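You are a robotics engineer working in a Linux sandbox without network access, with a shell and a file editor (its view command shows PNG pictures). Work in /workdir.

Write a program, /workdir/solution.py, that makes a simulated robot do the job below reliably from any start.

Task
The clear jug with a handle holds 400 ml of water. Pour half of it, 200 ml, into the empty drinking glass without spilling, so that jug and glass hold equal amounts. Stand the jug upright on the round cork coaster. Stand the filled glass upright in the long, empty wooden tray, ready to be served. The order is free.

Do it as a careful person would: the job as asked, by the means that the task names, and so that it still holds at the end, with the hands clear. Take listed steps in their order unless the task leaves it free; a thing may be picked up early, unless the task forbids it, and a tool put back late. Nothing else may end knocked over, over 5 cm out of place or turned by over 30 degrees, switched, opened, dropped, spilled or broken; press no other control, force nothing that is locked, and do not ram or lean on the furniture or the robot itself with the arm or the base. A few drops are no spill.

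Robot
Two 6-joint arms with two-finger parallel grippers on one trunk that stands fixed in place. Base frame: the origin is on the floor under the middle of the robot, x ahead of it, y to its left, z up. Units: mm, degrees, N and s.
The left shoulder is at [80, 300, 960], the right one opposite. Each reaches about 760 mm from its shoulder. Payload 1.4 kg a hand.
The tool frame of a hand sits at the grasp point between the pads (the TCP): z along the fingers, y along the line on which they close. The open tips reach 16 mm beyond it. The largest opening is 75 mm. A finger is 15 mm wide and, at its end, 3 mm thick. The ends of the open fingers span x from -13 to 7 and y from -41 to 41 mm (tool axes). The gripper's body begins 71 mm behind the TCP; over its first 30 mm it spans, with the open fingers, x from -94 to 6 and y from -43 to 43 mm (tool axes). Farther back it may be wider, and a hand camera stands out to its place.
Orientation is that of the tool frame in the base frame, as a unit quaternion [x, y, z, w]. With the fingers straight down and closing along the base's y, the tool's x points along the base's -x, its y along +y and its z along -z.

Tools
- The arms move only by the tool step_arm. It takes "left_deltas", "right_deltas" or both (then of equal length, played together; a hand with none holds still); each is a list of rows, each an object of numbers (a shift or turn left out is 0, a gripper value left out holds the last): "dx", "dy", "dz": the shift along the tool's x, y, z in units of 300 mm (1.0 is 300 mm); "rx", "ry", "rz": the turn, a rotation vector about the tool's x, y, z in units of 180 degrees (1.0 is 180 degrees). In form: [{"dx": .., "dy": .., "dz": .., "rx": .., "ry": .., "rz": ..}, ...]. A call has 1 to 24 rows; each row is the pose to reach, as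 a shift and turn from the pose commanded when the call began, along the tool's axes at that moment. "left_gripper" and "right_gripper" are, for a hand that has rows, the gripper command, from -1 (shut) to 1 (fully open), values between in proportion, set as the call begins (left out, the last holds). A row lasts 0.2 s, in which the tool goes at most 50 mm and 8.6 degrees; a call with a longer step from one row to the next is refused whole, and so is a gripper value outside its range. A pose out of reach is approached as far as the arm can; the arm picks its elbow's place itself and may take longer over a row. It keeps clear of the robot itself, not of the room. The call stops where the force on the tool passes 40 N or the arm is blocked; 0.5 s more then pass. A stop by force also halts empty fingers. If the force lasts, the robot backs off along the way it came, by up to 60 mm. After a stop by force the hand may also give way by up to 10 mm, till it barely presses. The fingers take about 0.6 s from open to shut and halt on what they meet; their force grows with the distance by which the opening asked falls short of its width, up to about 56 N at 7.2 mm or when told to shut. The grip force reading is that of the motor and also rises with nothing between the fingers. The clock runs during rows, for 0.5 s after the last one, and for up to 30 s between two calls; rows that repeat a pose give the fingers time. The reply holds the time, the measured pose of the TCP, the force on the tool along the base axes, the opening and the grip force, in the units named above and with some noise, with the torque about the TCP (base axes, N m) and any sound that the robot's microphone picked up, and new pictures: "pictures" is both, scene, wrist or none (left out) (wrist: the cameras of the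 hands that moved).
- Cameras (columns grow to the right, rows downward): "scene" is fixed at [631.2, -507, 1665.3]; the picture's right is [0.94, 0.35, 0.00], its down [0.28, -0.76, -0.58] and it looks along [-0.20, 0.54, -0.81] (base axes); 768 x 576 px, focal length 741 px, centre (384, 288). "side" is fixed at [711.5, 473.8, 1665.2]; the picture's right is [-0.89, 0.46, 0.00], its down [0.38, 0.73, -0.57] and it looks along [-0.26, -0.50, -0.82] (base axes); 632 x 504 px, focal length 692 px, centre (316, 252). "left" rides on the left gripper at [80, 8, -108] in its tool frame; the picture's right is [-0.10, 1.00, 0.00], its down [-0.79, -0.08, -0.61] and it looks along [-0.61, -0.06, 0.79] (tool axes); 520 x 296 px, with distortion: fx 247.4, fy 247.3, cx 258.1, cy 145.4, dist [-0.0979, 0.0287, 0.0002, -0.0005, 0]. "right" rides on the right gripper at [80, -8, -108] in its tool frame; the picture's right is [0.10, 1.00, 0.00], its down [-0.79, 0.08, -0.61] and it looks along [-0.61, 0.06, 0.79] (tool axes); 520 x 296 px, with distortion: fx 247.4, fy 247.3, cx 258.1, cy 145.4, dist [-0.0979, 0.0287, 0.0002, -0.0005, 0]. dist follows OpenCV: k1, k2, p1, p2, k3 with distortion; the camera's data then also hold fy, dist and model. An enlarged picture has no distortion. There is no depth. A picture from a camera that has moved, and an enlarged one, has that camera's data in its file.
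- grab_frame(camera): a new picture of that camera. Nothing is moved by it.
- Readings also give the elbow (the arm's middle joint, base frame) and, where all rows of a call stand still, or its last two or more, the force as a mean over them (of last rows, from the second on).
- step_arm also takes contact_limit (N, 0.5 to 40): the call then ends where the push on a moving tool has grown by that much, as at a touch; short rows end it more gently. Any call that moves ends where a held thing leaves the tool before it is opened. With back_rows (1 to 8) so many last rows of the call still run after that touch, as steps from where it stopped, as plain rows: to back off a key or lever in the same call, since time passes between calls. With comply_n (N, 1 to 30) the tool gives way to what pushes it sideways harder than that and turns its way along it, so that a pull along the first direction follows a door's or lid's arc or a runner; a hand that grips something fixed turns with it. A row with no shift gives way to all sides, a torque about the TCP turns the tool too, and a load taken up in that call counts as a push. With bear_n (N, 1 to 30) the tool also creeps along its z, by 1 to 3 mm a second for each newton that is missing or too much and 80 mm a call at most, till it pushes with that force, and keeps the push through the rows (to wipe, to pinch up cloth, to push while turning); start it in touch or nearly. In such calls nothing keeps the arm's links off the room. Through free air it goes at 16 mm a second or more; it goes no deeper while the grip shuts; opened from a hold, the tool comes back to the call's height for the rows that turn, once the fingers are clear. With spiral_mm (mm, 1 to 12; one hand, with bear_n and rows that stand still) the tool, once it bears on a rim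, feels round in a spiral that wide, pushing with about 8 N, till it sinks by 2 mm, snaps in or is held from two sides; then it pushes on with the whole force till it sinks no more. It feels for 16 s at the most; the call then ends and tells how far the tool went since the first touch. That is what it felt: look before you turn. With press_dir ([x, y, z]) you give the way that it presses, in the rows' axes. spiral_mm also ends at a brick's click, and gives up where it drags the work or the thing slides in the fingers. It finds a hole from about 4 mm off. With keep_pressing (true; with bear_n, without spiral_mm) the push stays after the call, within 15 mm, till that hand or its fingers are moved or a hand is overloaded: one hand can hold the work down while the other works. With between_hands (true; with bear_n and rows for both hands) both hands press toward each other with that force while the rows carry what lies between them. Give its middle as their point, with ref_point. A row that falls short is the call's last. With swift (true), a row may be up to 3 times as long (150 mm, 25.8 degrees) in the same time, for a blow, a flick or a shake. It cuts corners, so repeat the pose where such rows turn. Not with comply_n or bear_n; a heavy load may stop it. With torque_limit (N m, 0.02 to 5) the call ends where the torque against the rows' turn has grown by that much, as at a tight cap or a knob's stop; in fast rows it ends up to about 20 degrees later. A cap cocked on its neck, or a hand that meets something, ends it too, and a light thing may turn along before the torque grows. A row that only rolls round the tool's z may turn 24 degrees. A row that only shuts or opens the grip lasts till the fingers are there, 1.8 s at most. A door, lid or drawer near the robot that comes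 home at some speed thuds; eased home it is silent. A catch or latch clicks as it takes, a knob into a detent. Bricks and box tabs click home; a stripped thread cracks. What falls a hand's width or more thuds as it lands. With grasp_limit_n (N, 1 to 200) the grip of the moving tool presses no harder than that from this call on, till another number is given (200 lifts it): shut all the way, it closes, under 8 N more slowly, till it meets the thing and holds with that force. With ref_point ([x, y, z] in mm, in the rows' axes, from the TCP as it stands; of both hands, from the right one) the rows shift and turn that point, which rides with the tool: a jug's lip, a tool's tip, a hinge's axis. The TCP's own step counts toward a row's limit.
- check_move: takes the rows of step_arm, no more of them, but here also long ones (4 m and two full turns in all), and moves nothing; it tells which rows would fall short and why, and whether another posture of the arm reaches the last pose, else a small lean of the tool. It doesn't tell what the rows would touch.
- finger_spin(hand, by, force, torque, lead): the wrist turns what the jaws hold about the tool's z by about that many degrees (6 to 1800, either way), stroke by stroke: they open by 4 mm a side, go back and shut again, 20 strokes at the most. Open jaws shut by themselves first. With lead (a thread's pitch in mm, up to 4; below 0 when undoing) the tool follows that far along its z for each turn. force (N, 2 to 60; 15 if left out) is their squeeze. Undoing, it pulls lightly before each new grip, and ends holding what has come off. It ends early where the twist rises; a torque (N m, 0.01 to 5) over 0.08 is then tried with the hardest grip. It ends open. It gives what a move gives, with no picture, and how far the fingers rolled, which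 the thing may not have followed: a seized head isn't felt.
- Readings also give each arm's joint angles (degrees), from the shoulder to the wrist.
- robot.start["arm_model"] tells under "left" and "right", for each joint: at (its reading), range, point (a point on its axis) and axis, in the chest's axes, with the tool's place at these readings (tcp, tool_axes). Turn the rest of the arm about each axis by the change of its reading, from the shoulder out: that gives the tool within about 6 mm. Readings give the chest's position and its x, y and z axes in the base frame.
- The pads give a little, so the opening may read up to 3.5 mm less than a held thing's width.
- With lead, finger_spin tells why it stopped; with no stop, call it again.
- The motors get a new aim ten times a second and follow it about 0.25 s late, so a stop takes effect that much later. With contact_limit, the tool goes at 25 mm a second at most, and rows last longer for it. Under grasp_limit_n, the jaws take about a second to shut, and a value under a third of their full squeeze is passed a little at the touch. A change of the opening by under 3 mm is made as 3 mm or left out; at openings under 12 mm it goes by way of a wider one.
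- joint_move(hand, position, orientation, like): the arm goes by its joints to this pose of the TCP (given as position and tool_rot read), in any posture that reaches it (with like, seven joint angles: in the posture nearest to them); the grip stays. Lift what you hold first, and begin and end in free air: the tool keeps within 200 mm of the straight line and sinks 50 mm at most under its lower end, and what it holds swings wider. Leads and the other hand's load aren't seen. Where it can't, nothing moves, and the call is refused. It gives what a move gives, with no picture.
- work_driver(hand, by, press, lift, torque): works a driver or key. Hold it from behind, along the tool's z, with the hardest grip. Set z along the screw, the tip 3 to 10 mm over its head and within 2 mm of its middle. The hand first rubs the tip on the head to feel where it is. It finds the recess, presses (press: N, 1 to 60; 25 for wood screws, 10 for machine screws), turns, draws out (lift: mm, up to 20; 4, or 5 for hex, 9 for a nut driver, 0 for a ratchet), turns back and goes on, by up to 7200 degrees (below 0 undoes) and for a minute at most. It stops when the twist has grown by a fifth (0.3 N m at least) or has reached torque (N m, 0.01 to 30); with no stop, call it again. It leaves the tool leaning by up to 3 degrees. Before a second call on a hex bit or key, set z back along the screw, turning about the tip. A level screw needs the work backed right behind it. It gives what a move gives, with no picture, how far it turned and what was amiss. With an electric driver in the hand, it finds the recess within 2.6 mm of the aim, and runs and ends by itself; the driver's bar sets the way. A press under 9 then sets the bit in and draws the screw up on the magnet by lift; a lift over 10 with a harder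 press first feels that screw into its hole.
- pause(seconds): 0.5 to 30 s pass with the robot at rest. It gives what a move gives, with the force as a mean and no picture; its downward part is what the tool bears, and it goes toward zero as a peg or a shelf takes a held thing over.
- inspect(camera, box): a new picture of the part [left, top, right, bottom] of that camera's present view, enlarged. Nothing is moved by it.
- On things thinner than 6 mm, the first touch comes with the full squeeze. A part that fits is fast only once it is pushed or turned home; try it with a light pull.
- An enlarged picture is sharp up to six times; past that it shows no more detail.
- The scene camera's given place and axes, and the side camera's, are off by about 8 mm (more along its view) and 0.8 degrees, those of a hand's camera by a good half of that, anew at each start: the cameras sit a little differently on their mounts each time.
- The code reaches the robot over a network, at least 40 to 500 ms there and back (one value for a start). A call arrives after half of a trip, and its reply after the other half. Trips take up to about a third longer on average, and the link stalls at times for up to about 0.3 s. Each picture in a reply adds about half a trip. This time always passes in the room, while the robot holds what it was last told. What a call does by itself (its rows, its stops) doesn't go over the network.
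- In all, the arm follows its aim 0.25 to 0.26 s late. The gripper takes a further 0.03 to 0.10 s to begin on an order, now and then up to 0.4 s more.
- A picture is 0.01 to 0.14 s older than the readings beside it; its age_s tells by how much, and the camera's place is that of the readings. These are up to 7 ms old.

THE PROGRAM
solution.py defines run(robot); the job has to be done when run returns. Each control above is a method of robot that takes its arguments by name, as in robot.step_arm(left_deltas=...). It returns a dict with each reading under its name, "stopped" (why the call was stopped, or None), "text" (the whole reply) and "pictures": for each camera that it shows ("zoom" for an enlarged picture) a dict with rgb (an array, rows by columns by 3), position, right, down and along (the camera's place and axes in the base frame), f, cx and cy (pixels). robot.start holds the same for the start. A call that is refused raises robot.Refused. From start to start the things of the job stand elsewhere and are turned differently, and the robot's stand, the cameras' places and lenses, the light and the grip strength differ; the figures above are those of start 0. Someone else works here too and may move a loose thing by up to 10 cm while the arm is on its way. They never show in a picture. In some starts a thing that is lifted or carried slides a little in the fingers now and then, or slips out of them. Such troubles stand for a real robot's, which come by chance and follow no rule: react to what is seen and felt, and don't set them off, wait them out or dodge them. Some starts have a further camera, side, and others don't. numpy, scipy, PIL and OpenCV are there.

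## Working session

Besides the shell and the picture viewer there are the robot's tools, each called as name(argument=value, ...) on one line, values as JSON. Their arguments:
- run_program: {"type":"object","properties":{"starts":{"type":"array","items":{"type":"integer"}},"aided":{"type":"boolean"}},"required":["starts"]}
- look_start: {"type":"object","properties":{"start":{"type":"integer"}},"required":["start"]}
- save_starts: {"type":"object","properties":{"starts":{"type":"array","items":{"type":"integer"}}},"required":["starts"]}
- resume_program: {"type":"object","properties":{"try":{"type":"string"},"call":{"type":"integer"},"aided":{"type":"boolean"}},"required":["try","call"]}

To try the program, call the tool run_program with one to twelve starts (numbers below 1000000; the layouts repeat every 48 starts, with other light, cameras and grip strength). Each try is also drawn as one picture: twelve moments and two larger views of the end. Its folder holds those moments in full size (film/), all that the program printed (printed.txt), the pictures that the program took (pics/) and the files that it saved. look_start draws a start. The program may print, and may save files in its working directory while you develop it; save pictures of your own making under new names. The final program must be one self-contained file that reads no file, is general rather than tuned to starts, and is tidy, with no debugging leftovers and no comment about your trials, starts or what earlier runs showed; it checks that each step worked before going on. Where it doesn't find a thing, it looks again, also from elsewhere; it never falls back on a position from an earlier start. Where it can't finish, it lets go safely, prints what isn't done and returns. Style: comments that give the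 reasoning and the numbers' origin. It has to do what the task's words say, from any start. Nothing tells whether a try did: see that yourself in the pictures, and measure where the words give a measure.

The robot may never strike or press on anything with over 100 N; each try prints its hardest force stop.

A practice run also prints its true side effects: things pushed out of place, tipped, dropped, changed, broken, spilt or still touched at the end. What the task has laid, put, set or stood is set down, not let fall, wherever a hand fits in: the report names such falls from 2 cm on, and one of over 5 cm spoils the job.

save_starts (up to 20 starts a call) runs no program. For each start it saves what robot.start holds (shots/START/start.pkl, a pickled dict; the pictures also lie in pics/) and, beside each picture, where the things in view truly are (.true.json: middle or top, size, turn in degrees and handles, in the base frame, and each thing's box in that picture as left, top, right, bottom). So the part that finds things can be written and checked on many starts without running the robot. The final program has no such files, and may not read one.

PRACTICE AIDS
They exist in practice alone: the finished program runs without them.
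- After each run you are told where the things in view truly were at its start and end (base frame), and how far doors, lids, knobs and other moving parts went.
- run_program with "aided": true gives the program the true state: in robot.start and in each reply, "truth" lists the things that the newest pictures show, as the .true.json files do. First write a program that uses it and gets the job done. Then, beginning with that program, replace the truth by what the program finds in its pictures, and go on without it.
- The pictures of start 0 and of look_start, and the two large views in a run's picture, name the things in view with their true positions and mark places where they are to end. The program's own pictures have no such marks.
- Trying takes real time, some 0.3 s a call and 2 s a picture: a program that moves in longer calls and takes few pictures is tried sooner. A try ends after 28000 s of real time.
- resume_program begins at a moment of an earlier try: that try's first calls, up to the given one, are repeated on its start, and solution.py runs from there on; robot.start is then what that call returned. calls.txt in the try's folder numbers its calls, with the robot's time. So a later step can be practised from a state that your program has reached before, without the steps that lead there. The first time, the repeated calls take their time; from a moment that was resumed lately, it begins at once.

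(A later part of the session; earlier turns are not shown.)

```bash
cd /workdir; cat src/e_job.py
```

```text
# ---------------------------------------------------------------- the job

THINGS = ("coaster", "tray", "jug", "glass")
EMPTY = {"jug": 0.32, "glass": 0.22}  # kg, from how far they bend the arm
STATED = 400.0  # ml in the jug, by the task
ROUNDS = 14  # the job takes two to four; the rest are for slips and things that get moved


class Pouring:
    """The right hand tips the jug over the glass while the left hand's camera watches both."""

    def __init__(self, job, heading, floor, lean):
        self.job, self.hold, self.arm, self.glass = job, job.hold, job.right, job.places["glass"]
        self.heading, self.floor, self.lean, self.tilt = heading, floor, lean, READY
        self.righting = np.eye(4)  # sets the camera's place right, by the glass that stands before it

    def poses(self, tilts):
        return pouring(self.glass, self.heading, tilts, self.floor, self.lean)

    def view(self, points):
        view = self.job.eyes.hand(self.job.left, points)
        view.camera = self.righting @ view.camera
        return view

    def jug(self):
        """Where the camera sees the jug."""
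        mouth = moved(self.hold.pose, np.vstack([ring(65, 185), ring(55, 80)]))
        pose, rating = self.view(np.vstack([mouth, around("glass", self.glass, 0)])).fit_held(self.hold)
        if rating < 0.25:
            raise Trouble("the jug's mouth is not to be seen")
        return pose

    def miss(self, pose):
        """How far the lip of a jug at this pose is from its place."""
        return np.linalg.norm(moved(pose, [LIP]) - moved(self.poses(self.tilt), [LIP]))

    def level(self):
        """Reads the ml in the glass off the edge of the water, and tells whether that showed."""
        view = self.view(around("glass", self.glass, 12))
        if view.rate("glass", self.glass, 0.7 * view.scale(self.glass[:3, 3]), 2) < 0.2:
            raise Trouble("the glass has been moved")
        heights, clarity = view.water("glass", self.glass)
        amounts = np.array([volume("glass", height) for height in heights])
        clarity[(amounts < self.job.poured - 20) | (amounts > self.job.poured + 110)] = 0
        if clarity.max() > 0.24:
            self.job.poured = amounts[clarity.argmax()]
        return clarity.max() > 0.24

    def tip(self, tilt, pace=12):
        poses, self.tilt = self.poses(np.linspace(self.tilt, tilt, 12)), tilt
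        self.hold.mass = self.job.mass("jug")
        self.arm.follow(self.arm.joints(poses @ self.hold.grip), pace=pace, mass=self.hold.mass, learn=False)

    def aim(self, tilt, within):
        """Brings the lip to its place, at a tilt at which nothing runs yet."""
        for count in range(5):
            pose = self.jug()
            self.hold.grip = inverse(pose) @ self.arm.pose
            if self.tilt == tilt and self.miss(pose) < within + count:
                return
            self.tilt, self.lean = tilt, self.job.plan.pouring_lean(self.hold, self.heading, self.floor)
            self.arm.straight(self.poses(tilt) @ self.hold.grip, pace=12)
        raise Trouble("the lip doesn't come to rest over the glass")

    def stream(self, goal):
        """Tips the jug by little steps till the glass seems to hold goal. Ends early if the lip strays."""
        job, last, then = self.job, self.job.poured, 0.0
        while self.tilt < 88:
            shown, now = self.level(), self.arm.reading["clock"]
            rate, left = max(0, job.poured - last) / (now - then), goal - job.poured
            last, then = job.poured, now
            if left < rate or self.miss(self.jug()) > 14:
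                return
            # Water comes at 64 degrees, and each further degree lets out 17 ml.
            due = 63 + job.poured / 17
            if not shown and self.tilt > due + 8:
                raise Trouble("the water in the glass is not to be seen")
            # A step is as big as will bring a third of what is missing, less what is still running.
            step = max(np.clip((left / 3 + 4 - rate) / 17, 0, 1.1), min(2, due - 2 - self.tilt) * (rate < 1))
            if step > 0.1:
                self.tip(self.tilt + step)
            else:
                self.arm.wait(0.5)

    def run(self, righting):
        self.righting, job, goal = righting, self.job, self.job.half()
        try:
            self.aim(READY + 6, 10)
            self.aim(56, 6)
            for _ in range(5):
                # Waves lift the water's edge by some ml, so the last word is a picture of still water.
                self.stream(goal + 1)
                self.tip(max(56, self.tilt - 8), 30)
                self.arm.wait(2.5)
                job.shared = self.level() and job.poured > goal - 6
                if job.shared:
                    break
                if self.miss(self.jug()) > 10:
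                    self.tip(56, 30)
                    self.aim(56, 6)
        finally:
            self.tip(READY, 40)


class Job:
    def __init__(self, robot):
        self.robot = robot
        self.arms = self.left, self.right = Arm(robot, "left"), Arm(robot, "right")
        self.eyes = Eyes(robot, self.arms)
        self.places = {}  # the things that stand on the desk
        self.plan = Planner(self.arms, self.places)
        self.hold = None  # set while fingers are at a vessel
        self.inside = False  # they have gone on to straddle its wall or handle
        self.view = None  # the last close look at a standing vessel
        self.fills = []  # measures of what the jug held at first
        self.poured = 0.0
        self.shared = False

    def mass(self, name):
        return EMPTY[name] + (STATED - self.poured if name == "jug" else self.poured) / 1000

    # ------------------------------------------------------------ looking

    def travel(self, arm, pose):
        arm.follow(self.plan.route(arm, pose), pace=40)

    def park(self, arm):
        """Out to the side, where the arm hides nothing from the cameras and leaves room to the other."""
        pose = shift(230, 520 * arm.sign, 1000) @ pointing(50 * arm.sign, 60)
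        if distance(arm.target, pose) > 1:
            self.travel(arm, pose)
            arm.grip(75)

    def covered(self):
        """Whether the jug stands or hangs over the coaster, which then shows dimly and bent, or not at all."""
        jug = self.jug()
        return jug is not None and "coaster" in self.places and distance(jug, self.places["coaster"]) < 60

    def jug(self):
        return self.hold.pose if self.hold and self.hold.name == "jug" else self.places.get("jug")

    def sighted(self, names, anywhere):
        """The places of those of these things that the fixed cameras see."""
        found = self.eyes.survey(self.places, names, anywhere, None if anywhere else self.jug())
        if "coaster" in found and self.covered() and distance(found["coaster"], self.places["coaster"]) < 25:
            del found["coaster"]
        return found

    def track(self):
        """Follows the standing things by the fixed cameras, and tells which have been moved."""
        found = self.sighted([name for name in THINGS if name in self.places], False)
        shifted = [name for name, place in found.items() if distance(place, self.places[name]) > STILL]
        self.places.update({name: found[name] for name in shifted})
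        return shifted

    def survey(self):
        """Finds all things anew; a hand goes to look for what the fixed cameras don't see."""
        found = self.sighted(THINGS, True)
        self.places.update(found)
        for name in THINGS:
            if name not in found and not (name == "coaster" and self.covered()):
                self.seek(name)
        for name, thickness in (("jug", 6), ("glass", 4)):
            self.places[name][2, 3] = DESK + thickness * (self.off_goal(name) < 40)

    def seek(self, name):
        """Looks over the desk from several sides, with the hand well above all that stands there."""
        for arm, x, y, heading in ((self.right, 300, -120, 0), (self.left, 300, 120, -10), (self.right, 330, -330, 45),
                                   (self.left, 330, 330, -50), (self.right, 430, -60, 10), (self.left, 240, 0, -30)):
            self.travel(arm, shift(x, y, 985) @ pointing(heading, 80))
            self.eyes.calibrate(arm)
            found = self.eyes.survey(self.places, [name], True, self.places.get("jug"))
            view = self.eyes.hand(arm)
            for guess in [] if found else view.search(name, 4):
                place, _, rating = self.locate(arm, name, guess, 15)
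                if rating > 0.45 and (name != "glass" or distance(place, self.places["jug"]) > 70):
                    found[name] = standing(*place[:2, 3], heading_of(place))
                    break
            self.places.update(found)
            self.park(arm)
            if found:
                return
        raise Trouble(f"the {name} is not to be seen standing anywhere")

    def locate(self, arm, name, guess, doubt):
        """A standing thing by a hand's camera: its place, the tilted pose that it shows in, and the rating.

        The hand is truly turned some degrees from its reading, so the thing seems to lean. Standing
        it upright about the fingertips takes that error out.
        """
        self.view = self.eyes.hand(arm, around(name, guess, 1.5 * doubt))
        seen, rating = self.view.fit(name, guess, doubt, 7, 3, arm.pose[:3, 3])
        return levelled(seen, arm.pose[:3, 3]), seen, rating

    def confirm(self, name, place):
        """Checks that nothing has been moved, and lets a hand's close look correct the fixed cameras."""
        shifted = self.track()
        error = np.r_[(place - self.places[name])[:2, 3], 0]
        if shifted or np.linalg.norm(self.eyes.offsets["scene"] + error) > 50:
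            raise Trouble(f"the {(shifted or [name])[0]} has been moved")
        for offset in self.eyes.offsets.values():
            offset += 0.7 * error
        for other in self.places:
            self.places[other] = shift(*0.7 * error) @ self.places[other]

    def off_goal(self, name):
        """How far the jug is from the coaster's middle, or the glass from the room that it has in the tray."""
        if name == "jug":
            return distance(self.places["jug"], self.places["coaster"])
        local = (inverse(self.places["tray"]) @ self.places["glass"])[:2, 3]
        return np.linalg.norm((abs(local) - [86, 26]).clip(0))

    # ------------------------------------------------------------ taking and standing

    def look(self, hold):
        """Looks at a vessel from where the hand will come, which also sets the fixed cameras right."""
        arm, name = hold.arm, hold.name
        self.travel(arm, self.plan.viewpoint(arm, name, bearing((self.places[name] @ hold.grip)[:3, 2])))
        self.eyes.calibrate(arm)
        place, seen, rating = self.locate(arm, name, self.places[name], 18)
        if rating < 0.35:
            raise Trouble(f"the {name} is not where it was")
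        if name == "jug" and not self.poured:
            self.measure_fill(seen)
        self.confirm(name, place)

    def take(self, hold):
        """Looks at a vessel from just outside the grip until the hand is lined up, and takes it up."""
        arm, name, place = hold.arm, hold.name, self.places[hold.name]
        # Jaws that stand this wide pass the bar or the wall with some 10 or 20 mm to spare.
        arm.grip(32 if hold.by_handle else 44)
        self.travel(arm, hold.outside(place @ hold.grip))
        self.hold = hold
        for count in range(5):
            arm.settle()
            found, seen, rating = self.locate(arm, name, place, 9)
            if rating < 0.18:
                raise Trouble(f"the {name} is not before the hand")
            wanted = found @ hold.grip
            wanted[:3, :3] = (seen @ hold.grip)[:3, :3]
            miss = np.linalg.norm((hold.outside(wanted) - arm.pose)[:3, 3])
            if miss > 40:
                raise Trouble(f"the {name} has been moved")
            # So near, the fingers hide much and sights scatter by some mm, so later ones count by half.
            place, hand = (between(place, found, 3)[1], between(hand, wanted, 3)[1]) if count else (found, wanted)
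            if miss < (10 if count else 7):
                break
            arm.straight(hold.outside(hand), pace=15)
        else:
            raise Trouble(f"the hand doesn't come to rest before the {name}")
        self.confirm(name, place)
        self.inside = True
        arm.straight(hand, pace=8)
        arm.settle()
        arm.grip(0)
        if not (10 < arm.opening < 21 if hold.by_handle else SHUT < arm.opening < 22):
            raise Trouble(f"the fingers missed the {name}")
        hold.grip, hold.home = inverse(place) @ hand, self.places.pop(name)
        arm.load_at = (inverse(hold.grip) @ WEIGHS_AT[name])[:3]
        lift = arm.joints(between(arm.target, shift(0, 0, DESK + LIFTS[name] + 4 - hold.home[2, 3]) @ arm.target))
        arm.follow(np.vstack([[arm.aim] * 9, lift]), pace=8, learn=False, halts=False,
                   mass=np.r_[np.linspace(0, hold.mass, 9), np.full(len(lift), hold.mass)])

    def sight(self):
        """Corrects the grip by how the held vessel truly hangs; it sags and slides in the fingers."""
        self.hold.arm.settle()
        pose = self.eyes.held(self.hold)
        if pose is not None:
            self.hold.grip = inverse(pose) @ self.hold.arm.pose

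    def deliver(self):
        """Carries the held vessel to its goal, looks whether it hangs right over it, and stands it there."""
        hold, arm = self.hold, self.hold.arm
        end, far = None, True
        for count in range(9):
            self.sight()
            if far and self.track():
                end = None
            # A grip that has changed may have taken the room that the plan counted on.
            far = end is None or self.plan.loaded(hold, np.array([way[-1], end]), skip=["tray"]).min() < min(room, GOOD) - 7
            if far:
                room, end, way = self.plan.delivery(hold, self.liking(hold.name))
                arm.follow(arm.joints(way @ hold.grip), pace=20, halts=False)
                continue
            lean = np.linalg.norm(rotation_of(inverse(way[-1]) @ hold.pose)[:2])
            if distance(hold.pose, way[-1]) < 6 + count and lean < 3.5 + count / 2:
                return self.lower(end)
            arm.straight(way[-1] @ hold.grip, pace=12)
        raise Trouble(f"the {hold.name} doesn't come to rest over its place")

    def lower(self, end):
        """Stands the held vessel down. The soft arm is eased of its load, so it presses with a few newtons."""
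        hold, arm = self.hold, self.hold.arm
        down = arm.joints(between(arm.target, shift(0, 0, -3) @ end @ hold.grip))
        arm.follow(np.vstack([down, [down[-1]] * 9]), pace=6, learn=False, halts=False,
                   mass=np.r_[np.full(len(down), arm.mass), np.linspace(arm.mass, 0, 9)])
        self.withdraw()

    def withdraw(self):
        """Opens the fingers and draws them clear of the vessel."""
        hold, arm = self.hold, self.hold.arm
        place = self.places.setdefault(hold.name, standing(*hold.pose[:2, 3], heading_of(hold.pose)))
        if self.inside:
            arm.relax()
            arm.grip(32 if hold.by_handle else 44)
            # A jug that rocks flat may bring its handle deeper in between the fingers.
            deeper = min(0, (inverse(arm.pose) @ place @ HANDLE_GRIP)[2, 3]) if hold.by_handle else 0
            arm.straight(hold.outside(arm.target) @ shift(0, 0, deeper), pace=10)
        self.hold, self.inside = None, False
        arm.straight(shift(0, 0, 90) @ arm.target @ turn("y", 15) if hold.by_handle else shift(0, 0, 15) @ arm.target)

    def clear(self):
        """Ends whatever the hands are at, safely, and takes them out of the way."""
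        hold = self.hold
        if hold and hold.arm.mass and hold.arm.opening > SHUT:
            self.park(self.left if hold.arm is self.right else self.right)
            self.deliver()
        elif hold:
            self.withdraw()
        for arm in self.arms:
            self.park(arm)

    def let_go(self):
        """The last resort: whatever is still held is stood down right below where it hangs."""
        for _ in range(3):
            try:
                if self.hold and self.hold.arm.mass:
                    self.lower(standing(*self.hold.pose[:2, 3], heading_of(self.hold.pose)))
                return self.clear()
            except (Trouble, self.robot.Refused) as trouble:
                print(f"Trouble: {trouble}.")

    # ------------------------------------------------------------ pouring

    def measure_fill(self, seen):
        heights, clarity = self.view.water("jug", seen)
        clarity[(heights < 50) | (heights > 95)] = 0
        if clarity.max() > 0.35:
            self.fills.append(volume("jug", heights[clarity.argmax()]))

    def half(self):
        """The ml to pour. The jug's level reads to within 20 ml; only beyond that does it overrule the task's figure."""
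        fill = np.median(self.fills) if self.fills else STATED
        return np.interp(abs(fill - STATED), [15, 30], [STATED, fill]) / 2

    def pour(self):
        """Brings the jug up to the glass and the left hand's camera up to both, and pours."""
        hold = self.hold
        self.sight()
        self.track()
        pouring = Pouring(self, *self.plan.pour(hold))
        watch = self.plan.watch(self.left, hold, pouring.poses(np.array([READY, 60, 84])))
        start = hold.arm.target @ inverse(hold.grip)
        raised = shift(0, 0, pouring.floor - start[2, 3]) @ start
        way = np.vstack([between(start, raised, 5), between(raised, pouring.poses(READY))])
        hold.arm.follow(hold.arm.joints(way @ hold.grip), pace=20, halts=False)
        self.travel(self.left, watch)
        self.eyes.calibrate(self.left)
        place, seen, rating = self.locate(self.left, "glass", pouring.glass, 15)
        if rating < 0.35 or distance(place, pouring.glass) > 35 or "glass" in self.track():
            raise Trouble("the glass has been moved")
        pouring.run(pouring.glass @ inverse(seen))
        self.park(self.left)

    # ------------------------------------------------------------ the whole

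    def undone(self):
        undone = [] if self.shared else ["the water is not shared"]
        if len(self.places) < len(THINGS):
            return undone + ["jug and glass are not known to stand where they should"]
        return (undone + ["the jug is not on the coaster"] * int(self.off_goal("jug") > 18)
                + ["the glass is not in the tray"] * int(self.off_goal("glass") > 10))

    def handle(self):
        return Hold(self.right, "jug", self.mass("jug"), HANDLE_GRIP, self.places.get("jug"), by_handle=True)

    def liking(self, name):
        """A jug that is still to be poured from should be stood with its handle toward the hand."""
        return self.plan.handle_liking(self.handle()) if name == "jug" and not self.shared else None

    def next_hold(self, arms, least_room):
        """How to take the vessel that is to be moved next."""
        if not self.shared and self.plan.standing_room(self.handle(), self.places["jug"]) > least_room:
            return self.handle()
        if not self.shared or self.off_goal("jug") > 18:
            return self.plan.pinch("jug", self.mass("jug"), [self.right], self.liking("jug"))
        return self.plan.pinch("glass", self.mass("glass"), arms)

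    def advance(self):
        """Does the next thing that is to do. The grip is chosen anew once a hand has looked."""
        hold = self.next_hold(self.arms, 0.8 * GOOD)
        self.look(hold)
        hold = self.next_hold([hold.arm], 0.6 * GOOD)
        self.take(hold)
        if hold.by_handle:
            self.pour()
        self.deliver()


def run(robot):
    job = Job(robot)
    for arm in job.arms:
        arm.straight(shift(*arm.target[:2, 3], 990) @ pointing(bearing(arm.target[:3, 3] - arm.base), 70))
    for rounds_left in range(ROUNDS, -1, -1):
        try:
            job.clear()
            job.survey()
            if not (job.undone() and rounds_left):
                break
            job.advance()
        except (Trouble, robot.Refused) as trouble:
            print(f"Trouble: {trouble}.")
    job.let_go()
    print("Not done: " + "; ".join(job.undone()) + "." if job.undone() else f"Done: the glass holds {job.poured:.0f} ml.")
```

```bash
cd /workdir; for f in dev/trace.py dev/mock.py dev/off.py dev/ed.py dev/mk.sh dev/sum.sh dev/flow.sh dev/lg.sh dev/mocks.sh dev/pics.py dev/refit.py; do echo "=== $f"; cat $f; done; ls runs | tail -20
```

```text
=== dev/trace.py


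# ---- development tracing (not part of the final program)
import pickle as _pk
np.set_printoptions(precision=1,suppress=True,linewidth=200,legacy='1.25')
_N={'jug':'water jug','glass':'tumbler','coaster':'coaster','tray':'string tray'}
_S=dict(n=0,t=0,truth=[],cam='',pic=0);_fits=[];_f=open('log.txt','w')
def _log(*a): print('%3d %5.1f'%(_S['n'],_S['t']),*a,file=_f,flush=True)
class _Counted:
    def __init__(s,robot): s.robot=robot;s.start=robot.start;s.Refused=robot.Refused
    def __getattr__(s,k):
        def f(**kw):
            _S['n']+=1;r=getattr(s.robot,k)(**kw);_S['t']=r.get('clock',_S['t'])
            if k=='inspect': _S.update(truth=r.get('truth',[]),cam=kw['camera'],pic=_S['n'])
            for l in r['text'].split('\n'):
                if 'reach' in l or 'sound' in l or 'heard' in l: _log('!!',l[:200])
            if r['stopped']: _log('!! STOP',r['stopped'].split(';')[0].split('(the')[0][10:])
            return r
        return f
def _err(name,pose,truth):
    for t in truth:
        if t['name']==_N[name] and 'centre' in t:
            c=moved(pose,[{'jug':[18,0,84],'glass':[0,0,46],'coaster':[0,0,3],'tray':[0,0,20]}[name]])[0]
            return 'err %s tilt %.0f/%s'%((c-t['centre']).round().astype(int),np.degrees(np.arccos(min(1,pose[2,2]))),t['tilt'])+(' yaw %.0f'%wrapped(heading_of(pose)-t['yaw']) if name=='jug' else '')
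    return ''
def _wrap(cls,m,after=None,before=None):
    g=getattr(cls,m)
    def f(*a,**k):
        if before: before(*a,**k)
        r=g(*a,**k)
        if after: after(r,*a) if m!="follow" else after(r,*a[:2])
        return r
    setattr(cls,m,f)
_wrap(View,'__init__',lambda r,s,*a:s.__dict__.update(_n=_S['pic'],_truth=_S['truth'],_cam=_S['cam']))
def _fit(r,s,name,guess,aside,*a):
    _fits.append(dict(n=s._n,cam=s._cam,name=name,guess=guess,args=(aside,*a),pose=r[0],rating=r[1],camera=s.camera.copy(),truth=s._truth,free=np.packbits(s.free)))
    _log('    fit',s._n,s._cam,name,'%.2f'%r[1],'s%.1f'%s.scale(r[0][:3,3]),'from guess',(r[0]-guess)[:3,3].round().astype(int),_err(name,r[0],s._truth))
_wrap(View,'fit',_fit)
_wrap(Eyes,'survey',lambda r,s,*a:_log('  survey',{k:(*v[:2,3].round().astype(int),) for k,v in r.items()},'of',len(a[1]),'off',*s.offsets.values()))
_wrap(Eyes,'calibrate',lambda r,s,arm:_log('  mount',arm.side,s.mount_errors[arm][0],'%.2f'%s.mount_errors[arm][1]))
_wrap(Job,'locate',lambda r,s,arm,name,g,d:_log('  locate',name,'%.2f'%r[2],(r[0]-g)[:3,3].round().astype(int),_err(name,r[0],_S['truth'])))
def _water(r,s,name,pose):
    z,c=r;c=c.copy();o=[]
    for _ in range(2): i=c.argmax();o.append('%.1f:%.2f (%.0f ml)'%(z[i],c[i],volume(name,z[i])));c[abs(z-z[i])<4]=-1
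    _log('  water',name,*o,[t['tilt'] for t in s._truth if t['name']=='water jug'])
_wrap(View,'water',_water)
def _mouth(J,s):
    F=standing(*s.glass[:2,3],s.heading+180)
    _log('  mouth lip',moved(inverse(F)@J,[LIP])[0].round(),'miss %.0f tilt %.1f/%.1f lean %.0f'%(s.miss(J),np.degrees(np.arccos(J[2,2])),s.tilt,s.lean),'slid',rotation_of(inverse(J)@s.arm.pose@inverse(s.hold.planned)).round())
_wrap(Pouring,'jug',_mouth)
_wrap(Pouring,'tip',lambda r,s,b,*k:_log('  tip %.1f'%b,'read %.1f'%np.degrees(np.arccos(s.hold.pose[2,2])),'miss %.0f'%s.miss(s.hold.pose)))
_wrap(Pouring,'run',None,lambda s,*a:_log('FILL'))
_wrap(Job,'sight',lambda r,s:_log('  sight foot',s.hold.pose[:3,3].round(),'tilt %.0f'%np.degrees(np.arccos(s.hold.pose[2,2])),'slid',rotation_of(s.hold.grip@inverse(s.hold.planned)).round()))
_wrap(Job,'take',lambda r,s,h:_log('took',h.arm.opening),lambda s,h:_log('TAKE',h.name,h.arm.side,'handle' if h.by_handle else 'pitch %.0f'%np.degrees(np.arcsin(-h.grip[2,2]))))
_wrap(Planner,'delivery',lambda r,s,h,*a:_log('  landing room %.0f'%r[0],r[1][:3,3].round(),'lift %.0f lean %.0f'%(r[2][-1][2,3]-750,np.degrees(np.arccos(min(1,r[1][2,2]))))))
_wrap(Planner,'route',lambda r,s,arm,p:s.room(arm,r).min()<6 and _log('  route room %.0f'%s.room(arm,r).min()))
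for _m in('clear','deliver','seek','withdraw'): _wrap(Job,_m,None,lambda s,*a,m=_m:_log(m.upper()))
_wrap(Job,'survey',lambda r,s:_log('SURVEYED off goal %.0f %.0f'%(s.off_goal('jug'),s.off_goal('glass')),'fills',np.round(s.fills),'poured %.0f'%s.poured))
_wrap(Trouble,'__init__',lambda r,s,*a:_log('TROUBLE',a[0][:60]))
_run=run
def run(robot):
    try: _run(_Counted(robot))
    finally: _pk.dump(_fits,open('fits.pkl','wb'))
def _follow(r,s,path,**k):
    d=(s.pose-s.target)[:3,3]
    if np.linalg.norm(d)>14 or s.margin(s.order)<2: _log('    off aim',s.side,d.round(),'aim',s.aim.round(),'order',s.order.round())
_wrap(Arm,'follow',lambda r,s,path,**k:_follow(r,s,path))
=== dev/mock.py
"""Stand-in robot for smoke tests: python mock.py start [event...]; events: call:move:name:dx:dy, call:slip, call:stop, blind:name, noside"""
import sys,os,pickle,json,time
os.makedirs('/tmp/mock%d'%os.getpid(),exist_ok=True);os.chdir('/tmp/mock%d'%os.getpid())
exec(open('/workdir/solution.py').read())
sys.path.insert(0,'/workdir/dev')
from off import layout
FR=0.7*Arm.FRICTION
class Mock:
    class Refused(Exception): pass
    def __init__(s,start,events):
        s.start,s.P=layout(start);s.ev=[e.split(':') for e in events];s.n=0;s.t=0;s.water=0;s.spill=0
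        if ['noside'] in s.ev: s.start['pictures'].pop('side')
        s.A={k:Arm(s,k) for k in('left','right')};s.q={k:a.order for k,a in s.A.items()};s.op={k:75 for k in s.A};s.held=None;s.fr={k:np.zeros(6) for k in s.A}
        s.mount={k:inverse(a.pose)@View(s.start['pictures'][k]).camera for k,a in s.A.items()};s.pose={k:a.pose for k,a in s.A.items()};s.pl=Planner(list(s.A.values()),s.P);s.worst=99
    def rest(s,name,p):
        if name=='jug': return 756 if distance(p,s.P['coaster'])<50 else 750
        return 754 if (abs((inverse(s.P['tray'])@p)[:2,3])<[121,61]).all() else 750
    def settle(s,k):
        a=s.A[k];Q=s.q[k]-s.fr[k];s.pose[k]=a.frames(Q)[-1]
        if s.held and s.held[0]==k:
            _,name,g=s.held;m={'jug':.72-s.water/1000,'glass':.22+s.water/1000}[name];at=(inverse(g)@WEIGHS_AT[name])[:3]
            for f in np.linspace(1,0,41):
                q=Q
                for _ in range(4): q=Q-a.sag(q,m*f,at)
                s.pose[k]=a.frames(q)[-1];s.P[name]=s.pose[k]@inverse(g)
                if s.P[name][2,3]>=s.rest(name,s.P[name]): break
    def flow(s,dt):
        s.t+=dt;J=s.P['jug'];tilt=np.degrees(np.arccos(min(1,J[2,2])))
        for _ in range(int(dt*20)):
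            d=max(0,(tilt-64)*18-s.water-s.spill)/1.5/20
            if np.linalg.norm(moved(J,[LIP])[0,:2]-s.P['glass'][:2,3])<30: s.water+=d
            else: s.spill+=d
    def drop(s):
        k,name,g=s.held;p=s.P[name];print('   mock: released',name,'height %.0f'%(p[2,3]-s.rest(name,p)),'t %.0f'%s.t,'call',s.n,'tilt %.0f'%np.degrees(np.arccos(min(1,p[2,2]))));s.P[name]=standing(*p[:2,3],heading_of(p),s.rest(name,p));s.held=None
    def reply(s,stopped=None):
        r=dict(stopped=stopped,text='',clock=s.t,pictures={})
        for k in s.A: r.update({k+'_position':s.pose[k][:3,3].tolist(),k+'_tool_rot':Rotation.from_matrix(s.pose[k][:3,:3]).as_quat(),k+'_opening':s.op[k],k+'_joint angles':[0]*7})
        return r
    def tick(s):
        s.n+=1;now=time.process_time();s.flow(0.2+min(30,now-getattr(s,'cpu',now)));out=None
        for e in s.ev:
            if e[0].isdigit() and int(e[0])<=s.n and e[1]=='move': s.P[e[2]]=shift(float(e[3]),float(e[4]),0)@s.P[e[2]];e[0]='x';print('   mock: moved',e[2])
    def step_arm(s,**kw):
        s.tick();k='left' if 'left_deltas' in kw else 'right';a=s.A[k];base=a.frames(s.q[k])[-1];last=base;stopped=None;rows=kw[k+'_deltas'];assert 1<=len(rows)<=24
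        if k+'_gripper' in kw:
            w=(kw[k+'_gripper']+1)*37.5;assert -1e-9<=w<=75+1e-9
            if s.held and s.held[0]==k and w>20: s.drop()
            s.op[k]=w
            if w<1:
                for name in('jug','glass'):
                    p=(inverse(s.P[name])@s.pose[k])[:3,3]
                    if abs(np.hypot(*p[:2])-38)<15 and -25<p[2]-HEIGHTS[name]<3: s.held=(k,name,inverse(s.P[name])@s.pose[k]);s.op[k]=8
                    if name=='jug' and np.linalg.norm(p-[80,6,98])<14: s.held=(k,name,inverse(s.P[name])@s.pose[k]);s.op[k]=15
        for i,row in enumerate(rows):
            T=shift(*[300*row.get(c,0) for c in('dx','dy','dz')]);T[:3,:3]=Rotation.from_rotvec([np.pi*row.get(c,0) for c in('rx','ry','rz')]).as_matrix();T=base@T;d=inverse(last)@T
            if np.linalg.norm(d[:3,3])>50 or np.degrees(Rotation.from_matrix(d[:3,:3]).magnitude())>8.6: raise s.Refused('long row')
            last=T;q=a.joints(T);s.fr[k]=np.clip(s.fr[k]+q-s.q[k],-FR,FR);s.q[k]=q;s.settle(k);s.flow(.2)
            gap=s.pl.gap(a.balls(a.joints(s.pose[k])),Arm.RADII,[n for n in('jug','glass') if np.linalg.norm((inverse(s.P[n])@s.pose[k])[:3,3]-[0,0,100])<150])
            if gap<min(s.worst,0): s.worst=gap;print('   mock: touch',s.n,round(float(gap)))
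            for e in s.ev:
                if e[0].isdigit() and int(e[0])<=s.n and i>=len(rows)//2 and len(rows)>2:
                    if e[1]=='slip' and s.held and s.held[0]==k: s.drop();s.op[k]=0;stopped='left the tool';e[0]='x'
                    if e[1]=='slide' and s.held and s.held[0]==k: s.held=(k,s.held[1],s.held[2]@turn('y',float(e[2])));e[0]='x';print('   mock: slid',s.n,s.held[1])
                    if e[1]=='stop': stopped='blocked';e[0]='x'
            if stopped: s.q[k]=a.joints(s.pose[k]);s.settle(k);break
        s.flow(.5);s.cpu=time.process_time();return s.reply(stopped)
    def pause(s,seconds): s.tick();s.flow(seconds);s.cpu=time.process_time();return s.reply()
    def joint_move(s,hand,position,orientation,like):
        s.tick();T=shift(*position);T[:3,:3]=Rotation.from_quat(orientation).as_matrix();s.q[hand]=s.A[hand].joints(T);s.settle(hand);return s.reply()
    def inspect(s,camera,box):
        s.tick();p=dict(s.start['pictures'][camera]);h,w=p['rgb'].shape[:2];z=min(w/(box[2]-box[0]),h/(box[3]-box[1]))
        p.update(f=p['f']*z,cx=w/2+z*(p['cx']-(box[0]+box[2])/2),cy=h/2+z*(p['cy']-(box[1]+box[3])/2))
        if camera in s.A: C=s.pose[camera]@s.mount[camera];p.update(right=C[:3,0],down=C[:3,1],along=C[:3,2],position=C[:3,3])
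        v=View(p,np.array({'scene':[15,-10,0],'side':[-5,12,0]}.get(camera,0)));im=np.full((h,w,3),70,np.uint8)
        def line(P,l,c=(190,190,190),fill=False):
            if (moved(inverse(v.camera)@P,l)[:,2]<20).any(): return
            u=[(v.pixels(P,l)*16).astype(np.int32)];cv2.fillPoly(im,u,c,cv2.LINE_AA,4) if fill else cv2.polylines(im,u,False,c,1,cv2.LINE_AA,4)
        for name in('coaster','tray','jug','glass'):
            if ['blind',name] in s.ev and camera not in s.A: continue
            P=s.P[name];L=outline(name,v.eye(P),3)
            if name in('coaster','tray'): line(P,L[0],(170,125,75),True)
            for l in L: line(P,l)
            if name in FLOORS and P[2,2]>.99:
                z=np.arange(FLOORS[name],90,.1);lv=np.interp(s.water if name=='glass' else 400-s.water-s.spill,[volume(name,k) for k in z],z);line(P,round_points(np.interp(lv,*WALLS[name])-THICK,np.arange(0,361,6),lv))
        if camera in s.A:
            for l in finger_lines(s.op[camera]): line(s.pose[camera],l,(0,0,0))
        p['rgb']=(im+np.random.normal(0,4,im.shape)).clip(0,255).astype(np.uint8);s.cpu=time.process_time()
        return dict(stopped=None,text='',pictures={'zoom':p})
m=Mock(int(sys.argv[1]),sys.argv[2:]);t=time.time();run(m)
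print('end: calls',m.n,'t %.0f'%m.t,'cpu %.0f'%(time.time()-t),'water %.0f spill %.0f'%(m.water,m.spill),'jug off %.0f'%distance(m.P['jug'],m.P['coaster']),'glass',(inverse(m.P['tray'])@m.P['glass'])[:2,3].round(),os.getcwd())
=== dev/off.py
import sys,pickle,json,time;sys.path.insert(0,'dev')
for f in('a_head','b_arm','c_plan'): exec(open(f'/workdir/src/{f}.py').read())
def layout(s):
    T={};d=pickle.load(open(f'/workdir/shots/{s}/start.pkl','rb'))
    for c in d['pictures']:
        for t in json.load(open(f'/workdir/shots/{s}/pics/000_{c}.true.json'))['things']:
            if 'centre' in t or t['name'] not in T: T[t['name']]=t
    P={}
    for k,n in(('jug','water jug'),('glass','tumbler'),('coaster','coaster'),('tray','string tray')):
        c=T[n].get('centre',T[n].get('top'));P[k]=standing(c[0],c[1],T[n]['yaw'] if k!='glass' else 0)
    P['jug']=P['jug']@shift(-17.5,0,0)
    return d,P
def PARK(a): return shift(230,520*a.sign,1000)@pointing(50*a.sign,60)
def setup(s):
    d,P=layout(s)
    class R: start=d
    L,A=Arm(R,'left'),Arm(R,'right')
    for a in(L,A): a.aim=a.joints(PARK(a))
    return L,A,Planner([L,A],P)
np.set_printoptions(legacy='1.25')
def play(s,P2=None):
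    L,A,pl=setup(s);P=pl.places;t=time.time();out=[];rs=[]
    if P2: P2(P)
    def go(arm,pose):
        r=pl.route(arm,pose);rs.append(int(pl.room(arm,r).min()));arm.aim=r[-1]
    def take(h):
        go(h.arm,pl.viewpoint(h.arm,h.name,bearing((P[h.name]@h.grip)[:3,2])));go(h.arm,h.outside(P[h.name]@h.grip));h.arm.aim=h.arm.joints(P[h.name]@h.grip)
    def deliver(h,start,liking=None):
        sc,room,end,way=pl.landing(h,start,*pl.goals(h),liking);P[h.name]=end;o=h.outside(end@h.grip)
        h.arm.aim=h.arm.joints(shift(0,0,90)@o@turn('y',15) if h.by_handle else shift(0,0,15)@o);go(h.arm,PARK(h.arm))
        return 'r%d lift%d sw%d'%(room,way[-1][2,3]-750,wrapped(heading_of(end)-heading_of(start)))
    try:
        for k in range(3):
            H=Hold(A,'jug',0.72,HANDLE_GRIP,P['jug'],True);h=pl.standing_room(H,P['jug']);out.append('h%d'%h)
            if h>0.8*GOOD: break
            lk=pl.handle_liking(H);hd=pl.pinch('jug',0.72,[A],lk);take(hd);out.append('[p%d %s]'%(np.degrees(np.arcsin(-hd.grip[2,2])).round(),deliver(hd,P['jug'],lk)))
        take(H);A.aim=A.joints(shift(0,0,30)@P['jug']@H.grip);hd,fl,_=pl.pour(H);R=pouring(P['glass'],hd,READY,fl,0);A.aim=A.joints(R@H.grip);del P['jug']
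        out.append('pour %d %d r%d'%(hd,fl-750,pl.loaded(H,pouring(P['glass'],hd,POURING_TILTS,fl,0)).min()))
        go(L,pl.watch(L,H,pouring(P['glass'],hd,np.array([40,60,84]),fl,0)));go(L,PARK(L));H.mass=.52;out.append('back '+deliver(H,R))
        g=pl.pinch('glass',.42,[L,A]);take(g);out.append('serve %s p%d %s'%(g.arm.side[0],np.degrees(np.arcsin(-g.grip[2,2])).round(),deliver(g,P['glass'])))
        out.append(str((inverse(P['tray'])@P['glass'])[:2,3].round().astype(int)))
    except Trouble as e: out.append('TROUBLE '+str(e))
    return ' '.join(out)+' routes %s t%.0f'%(sorted(rs)[:3],time.time()-t)
if __name__=='__main__':
  for s in range(36): print(s,play(s))
=== dev/ed.py
def sub(p,a,b):
    s=open(p).read();assert s.count(a)==1,(p,a,s.count(a));open(p,'w').write(s.replace(a,b))
def cut(p,a,b,new):
    s=open(p).read();i=s.index(a);j=s.index(b,i) if b else len(s);open(p,'w').write(s[:i]+new+s[j:])
A,B,C,D,E=['/workdir/src/'+f+'.py' for f in('a_head','b_arm','c_plan','d_sight','e_job')]
T,M,O=['/workdir/dev/'+f+'.py' for f in('trace','mock','off')]
=== dev/mk.sh
#!/bin/sh
cd /workdir; cat src/a_head.py src/b_arm.py src/c_plan.py src/d_sight.py src/e_job.py "$@" > solution.py; python -m py_compile solution.py && wc -l solution.py
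=== dev/sum.sh
#!/bin/sh
# one compact paragraph for each run folder
for d in "$@"; do echo "== $d"; grep -E "TAKE|took|TROUBLE|!!|SEEK|route room|FILL" $d/log.txt | cut -c1-170 | awk '{n=$1;$1="";$2="";printf "%s:%s |",n,$0}END{print ""}' | tr -s ' '; grep SURVEYED $d/log.txt | tail -1; done
=== dev/flow.sh
#!/bin/sh
for d in "$@"; do echo "== $d"; awk '$3=="FILL"{printf "\nFILL "} $3=="tip"{t=$4} $3=="water"&&$4=="glass"{split($5,a,":");sub(/\(/,"",$6);if(a[2]>0.2)printf "%.0fs/%s:%s%s ",$2,t,$6,(a[2]<0.35?"?":"");else printf "-"} END{print ""}' $d/log.txt; done
=== dev/lg.sh
#!/bin/sh
# compact view of a run's log
grep -v -E "    fit [0-9]+ (scene|side) (coaster|tray)|  survey " $1/log.txt | awk '!($3=="fit" && ($5=="scene"||$5=="side") && substr($8,2)+0<1.2)' | cut -c1-150
=== dev/mocks.sh
#!/bin/bash
cd /workdir; for e in "$@"; do (echo "$e: $(python dev/mock.py $e 2>&1 | tail -14 | sed 's/mock: //;s/released/rel/;s/height/h/' | tr '\n' '|' | tr -s ' ')") & if [ $(jobs -r | wc -l) -ge 2 ]; then wait -n; fi; done; wait
=== dev/pics.py
import sys,glob,cv2,numpy as np
d=sys.argv[1];ims=[];Z=dict(zip([l.split()[0] for l in open(d+'/calls.txt') if 'inspect' in l],sorted(glob.glob(d+'/pics/*_zoom.png'),key=lambda f:int(f.split('/')[-1].split('_')[0]))))
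for n in sys.argv[2:]:
    f=Z[n] if n.isdigit() else glob.glob(f'{d}/film/{n[1:]}_*')[0]
    im=cv2.imread(f);s=min(480/im.shape[1],380/im.shape[0]);im=cv2.resize(im,None,fx=s,fy=s,interpolation=cv2.INTER_AREA);o=np.zeros((380,480,3),np.uint8);o[:im.shape[0],:im.shape[1]]=im;cv2.putText(o,n,(5,20),0,.6,(0,255,255),2);ims.append(o)
while len(ims)%3 and len(ims)>3: ims.append(ims[0]*0)
cv2.imwrite('/workdir/view/p.png',np.vstack([np.hstack(ims[i:i+3]) for i in range(0,len(ims),3)]))
=== dev/refit.py
"""helpers: load logged fits of a run with their pictures"""
import sys,pickle,glob,json
for f in('a_head','b_arm','c_plan','d_sight'): exec(open(f'/workdir/src/{f}.py').read())
np.set_printoptions(precision=1,suppress=True,linewidth=200,legacy='1.25')
_N={'jug':'water jug','glass':'tumbler','coaster':'coaster','tray':'string tray'}
def load(d):
    Z=dict(zip([int(l.split()[0]) for l in open(d+'/calls.txt') if 'inspect' in l],sorted(glob.glob(d+'/pics/*_zoom.png'),key=lambda f:int(f.split('/')[-1].split('_')[0]))))
    F=pickle.load(open(d+'/fits.pkl','rb'))
    for f in F: f['file']=Z.get(f['n'])
    return F
def view_of(f):
    p=json.load(open(f['file'][:-4]+'.json'));p['rgb']=cv2.imread(f['file'])[...,::-1].copy();p['position']=np.array(p['position'])
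    v=View(p);v.camera=f['camera'].copy();v.free=np.unpackbits(f['free'])[:v.free.size].reshape(v.free.shape);return v
def err(name,pose,truth):
    for t in truth:
        if t['name']==_N[name] and 'centre' in t:
            c=moved(pose,[{'jug':[18,0,84],'glass':[0,0,46],'coaster':[0,0,3],'tray':[0,0,20]}[name]])[0]
            return 'err %s tilt %.0f/%s'%((c-t['centre']).round().astype(int),np.degrees(np.arccos(min(1,pose[2,2]))),t['tilt'])+(' yaw %.0f'%wrapped(heading_of(pose)-t['yaw']) if name=='jug' else '')
    return ''
def draw(v,name,poses,size=None):
    im=v.rgb[...,::-1].clip(0,255).astype(np.uint8).copy()
    for P,c in zip(poses,[(0,255,0),(0,0,255),(255,0,255)]):
        for l in outline(name,v.eye(P),3):
            for u in v.pixels(P,l): cv2.circle(im,tuple(int(round(x)) for x in u),1,c,-1)
    return im
027_start5
028_start5
029_start5
030_start5
031_start0
031_start1
031_start2
031_start3
031_start4
031_start6
032_start3
032_start4
032_start7
033_start0
033_start2
033_start4
033_start7
033_start8
033_start9
034_start2
```

```bash
cd /workdir; dev/flow.sh runs/033_start{0,4,7,8,9} runs/032_start{3,4,7} | cut -c1-700; for r in 0 4 7 8; do grep "water glass" runs/033_start$r/log.txt | head -4; done; awk '$3=="FILL"{f=1} f&&($3=="mouth"||($3=="fit"&&$5=="left"&&$6=="jug"))' runs/033_start8/log.txt | head -50 | cut -c1-130
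```

```text
== runs/033_start0

FILL --------146s/66.6:20 148s/67.7:38 149s/68.8:55 151s/69.9:72 153s/71.0:89 155s/72.1:112 156s/73.2:127 158s/74.3:144 160s/75.1:165 162s/75.4:177 164s/75.7:184 166s/76.1:194 167s/76.1:192 169s/76.5:201 174s/68.5:196 
== runs/033_start4

FILL 119s/:273? -123s/60.0:275? 124s/61.1:275? 126s/62.2:275? --130s/65.5:19 132s/66.6:32 134s/67.7:49 135s/68.8:66 137s/69.9:87 138s/71.0:108 140s/72.1:127 142s/73.0:148 143s/73.6:156 144s/74.4:175 146s/74.4:185 148s/74.6:193? 149s/74.6:196 150s/74.8:199 152s/74.9:203 156s/66.9:202 
== runs/033_start7

FILL ------178s/64.4:7? 184s/56.4:16 184s/56.4:16 189s/58.4:16 192s/60.4:16 195s/61.9:16 198s/63.0:16 200s/64.1:19 203s/65.2:30 206s/66.3:42 209s/67.4:65? 212s/68.5:82 214s/69.6:97 217s/70.7:120 220s/71.8:135 223s/72.9:153 226s/73.8:166? 229s/74.4:179 232s/74.8:189 235s/75.1:203? 240s/67.1:200 
== runs/033_start8

FILL 
FILL ------270s/64.4:7? 272s/65.5:26 274s/66.6:40 276s/67.7:60 278s/68.8:81 280s/69.9:100 283s/71.0:115 285s/72.1:127 287s/73.2:147 290s/74.0:165 295s/66.0:170 302s/56.0:170 306s/58.0:171 308s/60.0:171 311s/62.0:170 313s/64.0:170 316s/66.0:170 318s/68.0:170 324s/60.0:170 326s/56.0:170 330s/58.0:170 332s/60.0:170 334s/62.0:170 337s/64.0:170 339s/66.0:170 342s/68.0:170 344s/70.0:170 346s/71.0:170 348s/71.8:170 351s/72.7:170 353s/73.5:183 358s/65.5:181 358s/65.5:181 362s/67.5:181 367s/59.5:181 367s/59.5:181 371s/61.5:181 373s/63.5:181 375s/65.5:181 378s/67.5:181 383s/59.5:181 
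FILL 503s/40.0:184 506s/58.0:184 508s/60.0:184 510s/62.0:183 513s/64.0:183 515s/66.0:183 518s/68.0:184 520s/70.0:183 522s/71.7:183 524s/72.3:183 526s/72.9:183 528s/73.5:183 534s/65.5:183 534s/65.5:183 537s/67.5:183 540s/69.5:182 545s/61.5:183 545s/61.5:183 548s/63.5:182 551s/65.5:182 553s/67.5:182 559s/59.5:183 559s/59.5:183 562s/61.5:183 564s/63.5:183 567s/65.5:183 569s/67.5:183 572s/69.5:183 577s/61.5:183 577s/61.5:183 581s/63.5:183 583s/65.5:183 586s/67.5:183 588s/69.5:182 594s/61.5:183 
FILL 699s/40.0:183 702s/58.0:183 704s/60.0:184 707s/62.0:184 709s/64.0:184 712s/66.0:184 714s/68.0:184 716s/70.0:184 719s/71.8:184 721s/72.4:183 723s/73.0:183 725s/73.6:183 728s/74.2:182 730s/74.8:183 732s/75.4:191 734s/75.6:194 736s/75.9:199 741s/67.9:194 741s/67.9:194 744s/69.9:194 747s/71.9:194 749s/72.4:194 751s/72.8:194 753s/73.1:194 756s/73.5:194 758s/73.9:194 760s/74.3:194 762s/74.7:194 764s/75.0:194 767s/75.4:194 769s/75.8:201 774s/67.8:195 
== runs/033_start9

FILL ------------105s/64.4:14 107s/65.5:26 109s/66.6:46 
== runs/032_start3
== runs/032_start4
== runs/032_start7
 91 130.4   water glass 14.0:0.09 (7 ml) 44.5:-0.00 (119 ml) [56]
 94 132.9   water glass 14.0:0.09 (7 ml) 79.2:-0.01 (259 ml) [58]
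 97 134.9   water glass 14.0:0.09 (7 ml) 81.2:-0.01 (267 ml) [60]
100 136.7   water glass 14.0:0.08 (7 ml) 44.5:0.01 (119 ml) [60]
 87 118.8   water glass 82.5:0.22 (273 ml) 14.0:0.04 (7 ml) [56]
 90 121.0   water glass 82.8:0.18 (274 ml) 14.0:0.07 (7 ml) [59]
 93 122.7   water glass 83.0:0.21 (275 ml) 14.0:0.07 (7 ml) [61]
 96 124.2   water glass 83.0:0.22 (275 ml) 14.0:0.07 (7 ml) [62]
100 159.5   water glass 14.0:0.09 (7 ml) 63.2:0.01 (193 ml) [56]
103 163.5   water glass 14.0:0.08 (7 ml) 50.0:0.01 (140 ml) [59]
106 166.2   water glass 14.0:0.08 (7 ml) 63.2:0.03 (193 ml) [61]
109 169.1   water glass 14.0:0.08 (7 ml) 63.2:0.03 (193 ml) [62]
200 255.7   water glass 52.5:0.08 (150 ml) 31.5:0.07 (70 ml) [58]
203 258.9   water glass 52.8:0.09 (151 ml) 31.5:0.08 (70 ml) [59]
206 261.1   water glass 31.5:0.07 (70 ml) 52.5:0.07 (150 ml) [61]
209 263.5   water glass 52.5:0.08 (150 ml) 31.5:0.08 (70 ml) [62]
116 140.5     fit 116 left jug 0.22 s0.7 from guess [10  3 16] err [14  2  0] tilt 39/39 yaw -1
116 140.5     fit 116 left jug 0.21 s0.7 from guess [-19 -14   8] err [  8 -16  -6] tilt 37/39 yaw -1
116 140.5     fit 116 left jug 0.17 s0.7 from guess [-24   5  10] err [-22   4  -3] tilt 40/39 yaw 0
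194 243.8     fit 194 left jug 0.31 s0.7 from guess [ 6 -4  7] err [ 9 -5  0] tilt 39/39 yaw -2
194 243.8     fit 194 left jug 0.27 s0.7 from guess [-21  -6   5] err [ 9 -5  0] tilt 39/39 yaw -2
194 243.8     fit 194 left jug 0.26 s0.7 from guess [33 -6  2] err [ 9 -5  0] tilt 39/39 yaw -2
194 243.8   mouth lip [ 36.   5. 166.] miss 12 tilt 39.5/40.0 lean 0 slid [-1. -1.  1.]
196 251.8     fit 196 left jug 0.30 s0.7 from guess [-2  0 -1] err [ 8 -3  1] tilt 45/45 yaw -3
196 251.8     fit 196 left jug 0.26 s0.7 from guess [-29 -17  -9] err [  4 -17  -4] tilt 43/45 yaw -3
196 251.8     fit 196 left jug 0.27 s0.7 from guess [24  0 -5] err [ 8 -3  1] tilt 45/45 yaw -3
196 251.8   mouth lip [ 16.   0. 155.] miss 3 tilt 44.8/46.0 lean 0 slid [-1. -2.  1.]
197 251.8     fit 197 left jug 0.30 s0.7 from guess [-9 -8 -6] err [  1 -14  -4] tilt 43/45 yaw -4
197 251.8     fit 197 left jug 0.26 s0.7 from guess [-35 -13  -8] err [  1 -14  -4] tilt 43/45 yaw -4
197 251.8     fit 197 left jug 0.27 s0.7 from guess [ 17 -10 -10] err [  1 -14  -4] tilt 43/45 yaw -4
197 251.8   mouth lip [ 27.  -6. 154.] miss 12 tilt 42.7/46.0 lean 0 slid [ 0. -4.  1.]
199 255.7     fit 199 left jug 0.33 s0.7 from guess [ 9  3 -3] err [  7 -10  -5] tilt 57/58 yaw -3
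199 255.7     fit 199 left jug 0.30 s0.7 from guess [-20   0  -2] err [ 7 -9 -5] tilt 57/58 yaw -3
199 255.7     fit 199 left jug 0.28 s0.7 from guess [-13 -11  -2] err [-18 -18  -3] tilt 59/58 yaw -14
199 255.7   mouth lip [ 10.   4. 123.] miss 6 tilt 56.6/56.0 lean -0 slid [-2. -3.  3.]
201 255.7     fit 201 left jug 0.33 s0.7 from guess [-5  5  3] err [ 6 -4 -2] tilt 57/58 yaw -5
201 255.7     fit 201 left jug 0.24 s0.8 from guess [ 4 18 -4] err [23  7 -5] tilt 54/58 yaw 3
201 255.7     fit 201 left jug 0.31 s0.7 from guess [24  4  0] err [ 7 -4 -2] tilt 57/58 yaw -5
201 255.7   mouth lip [  4.   6. 125.] miss 10 tilt 57.1/56.0 lean -0 slid [ 1. -3.  2.]
204 258.9     fit 204 left jug 0.32 s0.7 from guess [-2  9  3] err [10 -1 -1] tilt 58/59 yaw -7
204 258.9     fit 204 left jug 0.30 s0.7 from guess [-33  -7  -1] err [  5 -11  -4] tilt 58/59 yaw -8
204 258.9     fit 204 left jug 0.30 s0.7 from guess [-22 -10  -3] err [-19 -19  -4] tilt 59/59 yaw -19
204 258.9   mouth lip [  2.   4. 128.] miss 11 tilt 57.9/58.0 lean -0 slid [ 1. -3.  0.]
207 261.1     fit 207 left jug 0.35 s0.7 from guess [-1  2  0] err [ 7 -6 -4] tilt 61/61 yaw -9
207 261.1     fit 207 left jug 0.31 s0.7 from guess [-29  -4   0] err [ 7 -6 -4] tilt 61/61 yaw -9
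207 261.1     fit 207 left jug 0.30 s0.7 from guess [-5  1  0] err [-7 -6 -2] tilt 62/61 yaw -17
207 261.1   mouth lip [  9.   3. 116.] miss 4 tilt 60.5/60.0 lean -0 slid [-1. -3.  3.]
210 263.5     fit 210 left jug 0.36 s0.7 from guess [-1  1 -1] err [ 7 -8 -3] tilt 61/62 yaw -8
210 263.5     fit 210 left jug 0.32 s0.7 from guess [-29  -5  -1] err [ 7 -9 -3] tilt 61/62 yaw -8
210 263.5     fit 210 left jug 0.33 s0.7 from guess [ 7 -2 -2] err [-3 -9 -1] tilt 62/62 yaw -13
210 263.5   mouth lip [  9.   3. 115.] miss 3 tilt 61.0/61.1 lean -0 slid [-1. -3.  3.]
213 265.7     fit 213 left jug 0.38 s0.8 from guess [-3  8  1] err [ 9  0 -1] tilt 62/64 yaw -10
213 265.7     fit 213 left jug 0.22 s0.8 from guess [ 0 15 -9] err [20  2 -5] tilt 56/64 yaw -1
213 265.7     fit 213 left jug 0.36 s0.8 from guess [26  6 -2] err [ 9  0 -1] tilt 62/64 yaw -10
213 265.7   mouth lip [  1.   6. 115.] miss 12 tilt 62.2/62.2 lean -0 slid [ 1. -3.  1.]
216 267.8     fit 216 left jug 0.34 s0.8 from guess [-3  8  1] err [ 8  0 -2] tilt 63/64 yaw -10
216 267.8     fit 216 left jug 0.21 s0.8 from guess [  3  17 -12] err [19  1 -7] tilt 55/64 yaw 2
216 267.8     fit 216 left jug 0.32 s0.7 from guess [-4 -2 -2] err [-7 -8 -2] tilt 64/64 yaw -18
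216 267.8   mouth lip [  0.   8. 115.] miss 14 tilt 62.6/63.3 lean -0 slid [ 1. -4.  1.]
219 269.9     fit 219 left jug 0.30 s0.7 from guess [-19   4  -1] err [ 0 -5 -3] tilt 64/66 yaw -16
219 269.9     fit 219 left jug 0.24 s0.7 from guess [-19 -11   6] err [  8 -13   1] tilt 67/66 yaw -5
219 269.9     fit 219 left jug 0.30 s0.7 from guess [ 9  1 -5] err [-1 -5 -3] tilt 64/66 yaw -16
219 269.9   mouth lip [  6.   6. 113.] miss 8 tilt 63.8/64.4 lean -0 slid [ 6. -5.  2.]
222 272.0     fit 222 left jug 0.28 s0.7 from guess [-2  0 -2] err [ 7 -8 -5] tilt 66/67 yaw -9
222 272.0     fit 222 left jug 0.26 s0.8 from guess [ 9  9 11] err [23  5  3] tilt 70/67 yaw 2
222 272.0     fit 222 left jug 0.30 s0.7 from guess [-15  -1 -10] err [-13 -10  -7] tilt 63/67 yaw -22awk: fatal: cannot open file `runs/032_start3/log.txt' for reading: No such file or directory
awk: fatal: cannot open file `runs/032_start4/log.txt' for reading: No such file or directory
awk: fatal: cannot open file `runs/032_start7/log.txt' for reading: No such file or directory
```

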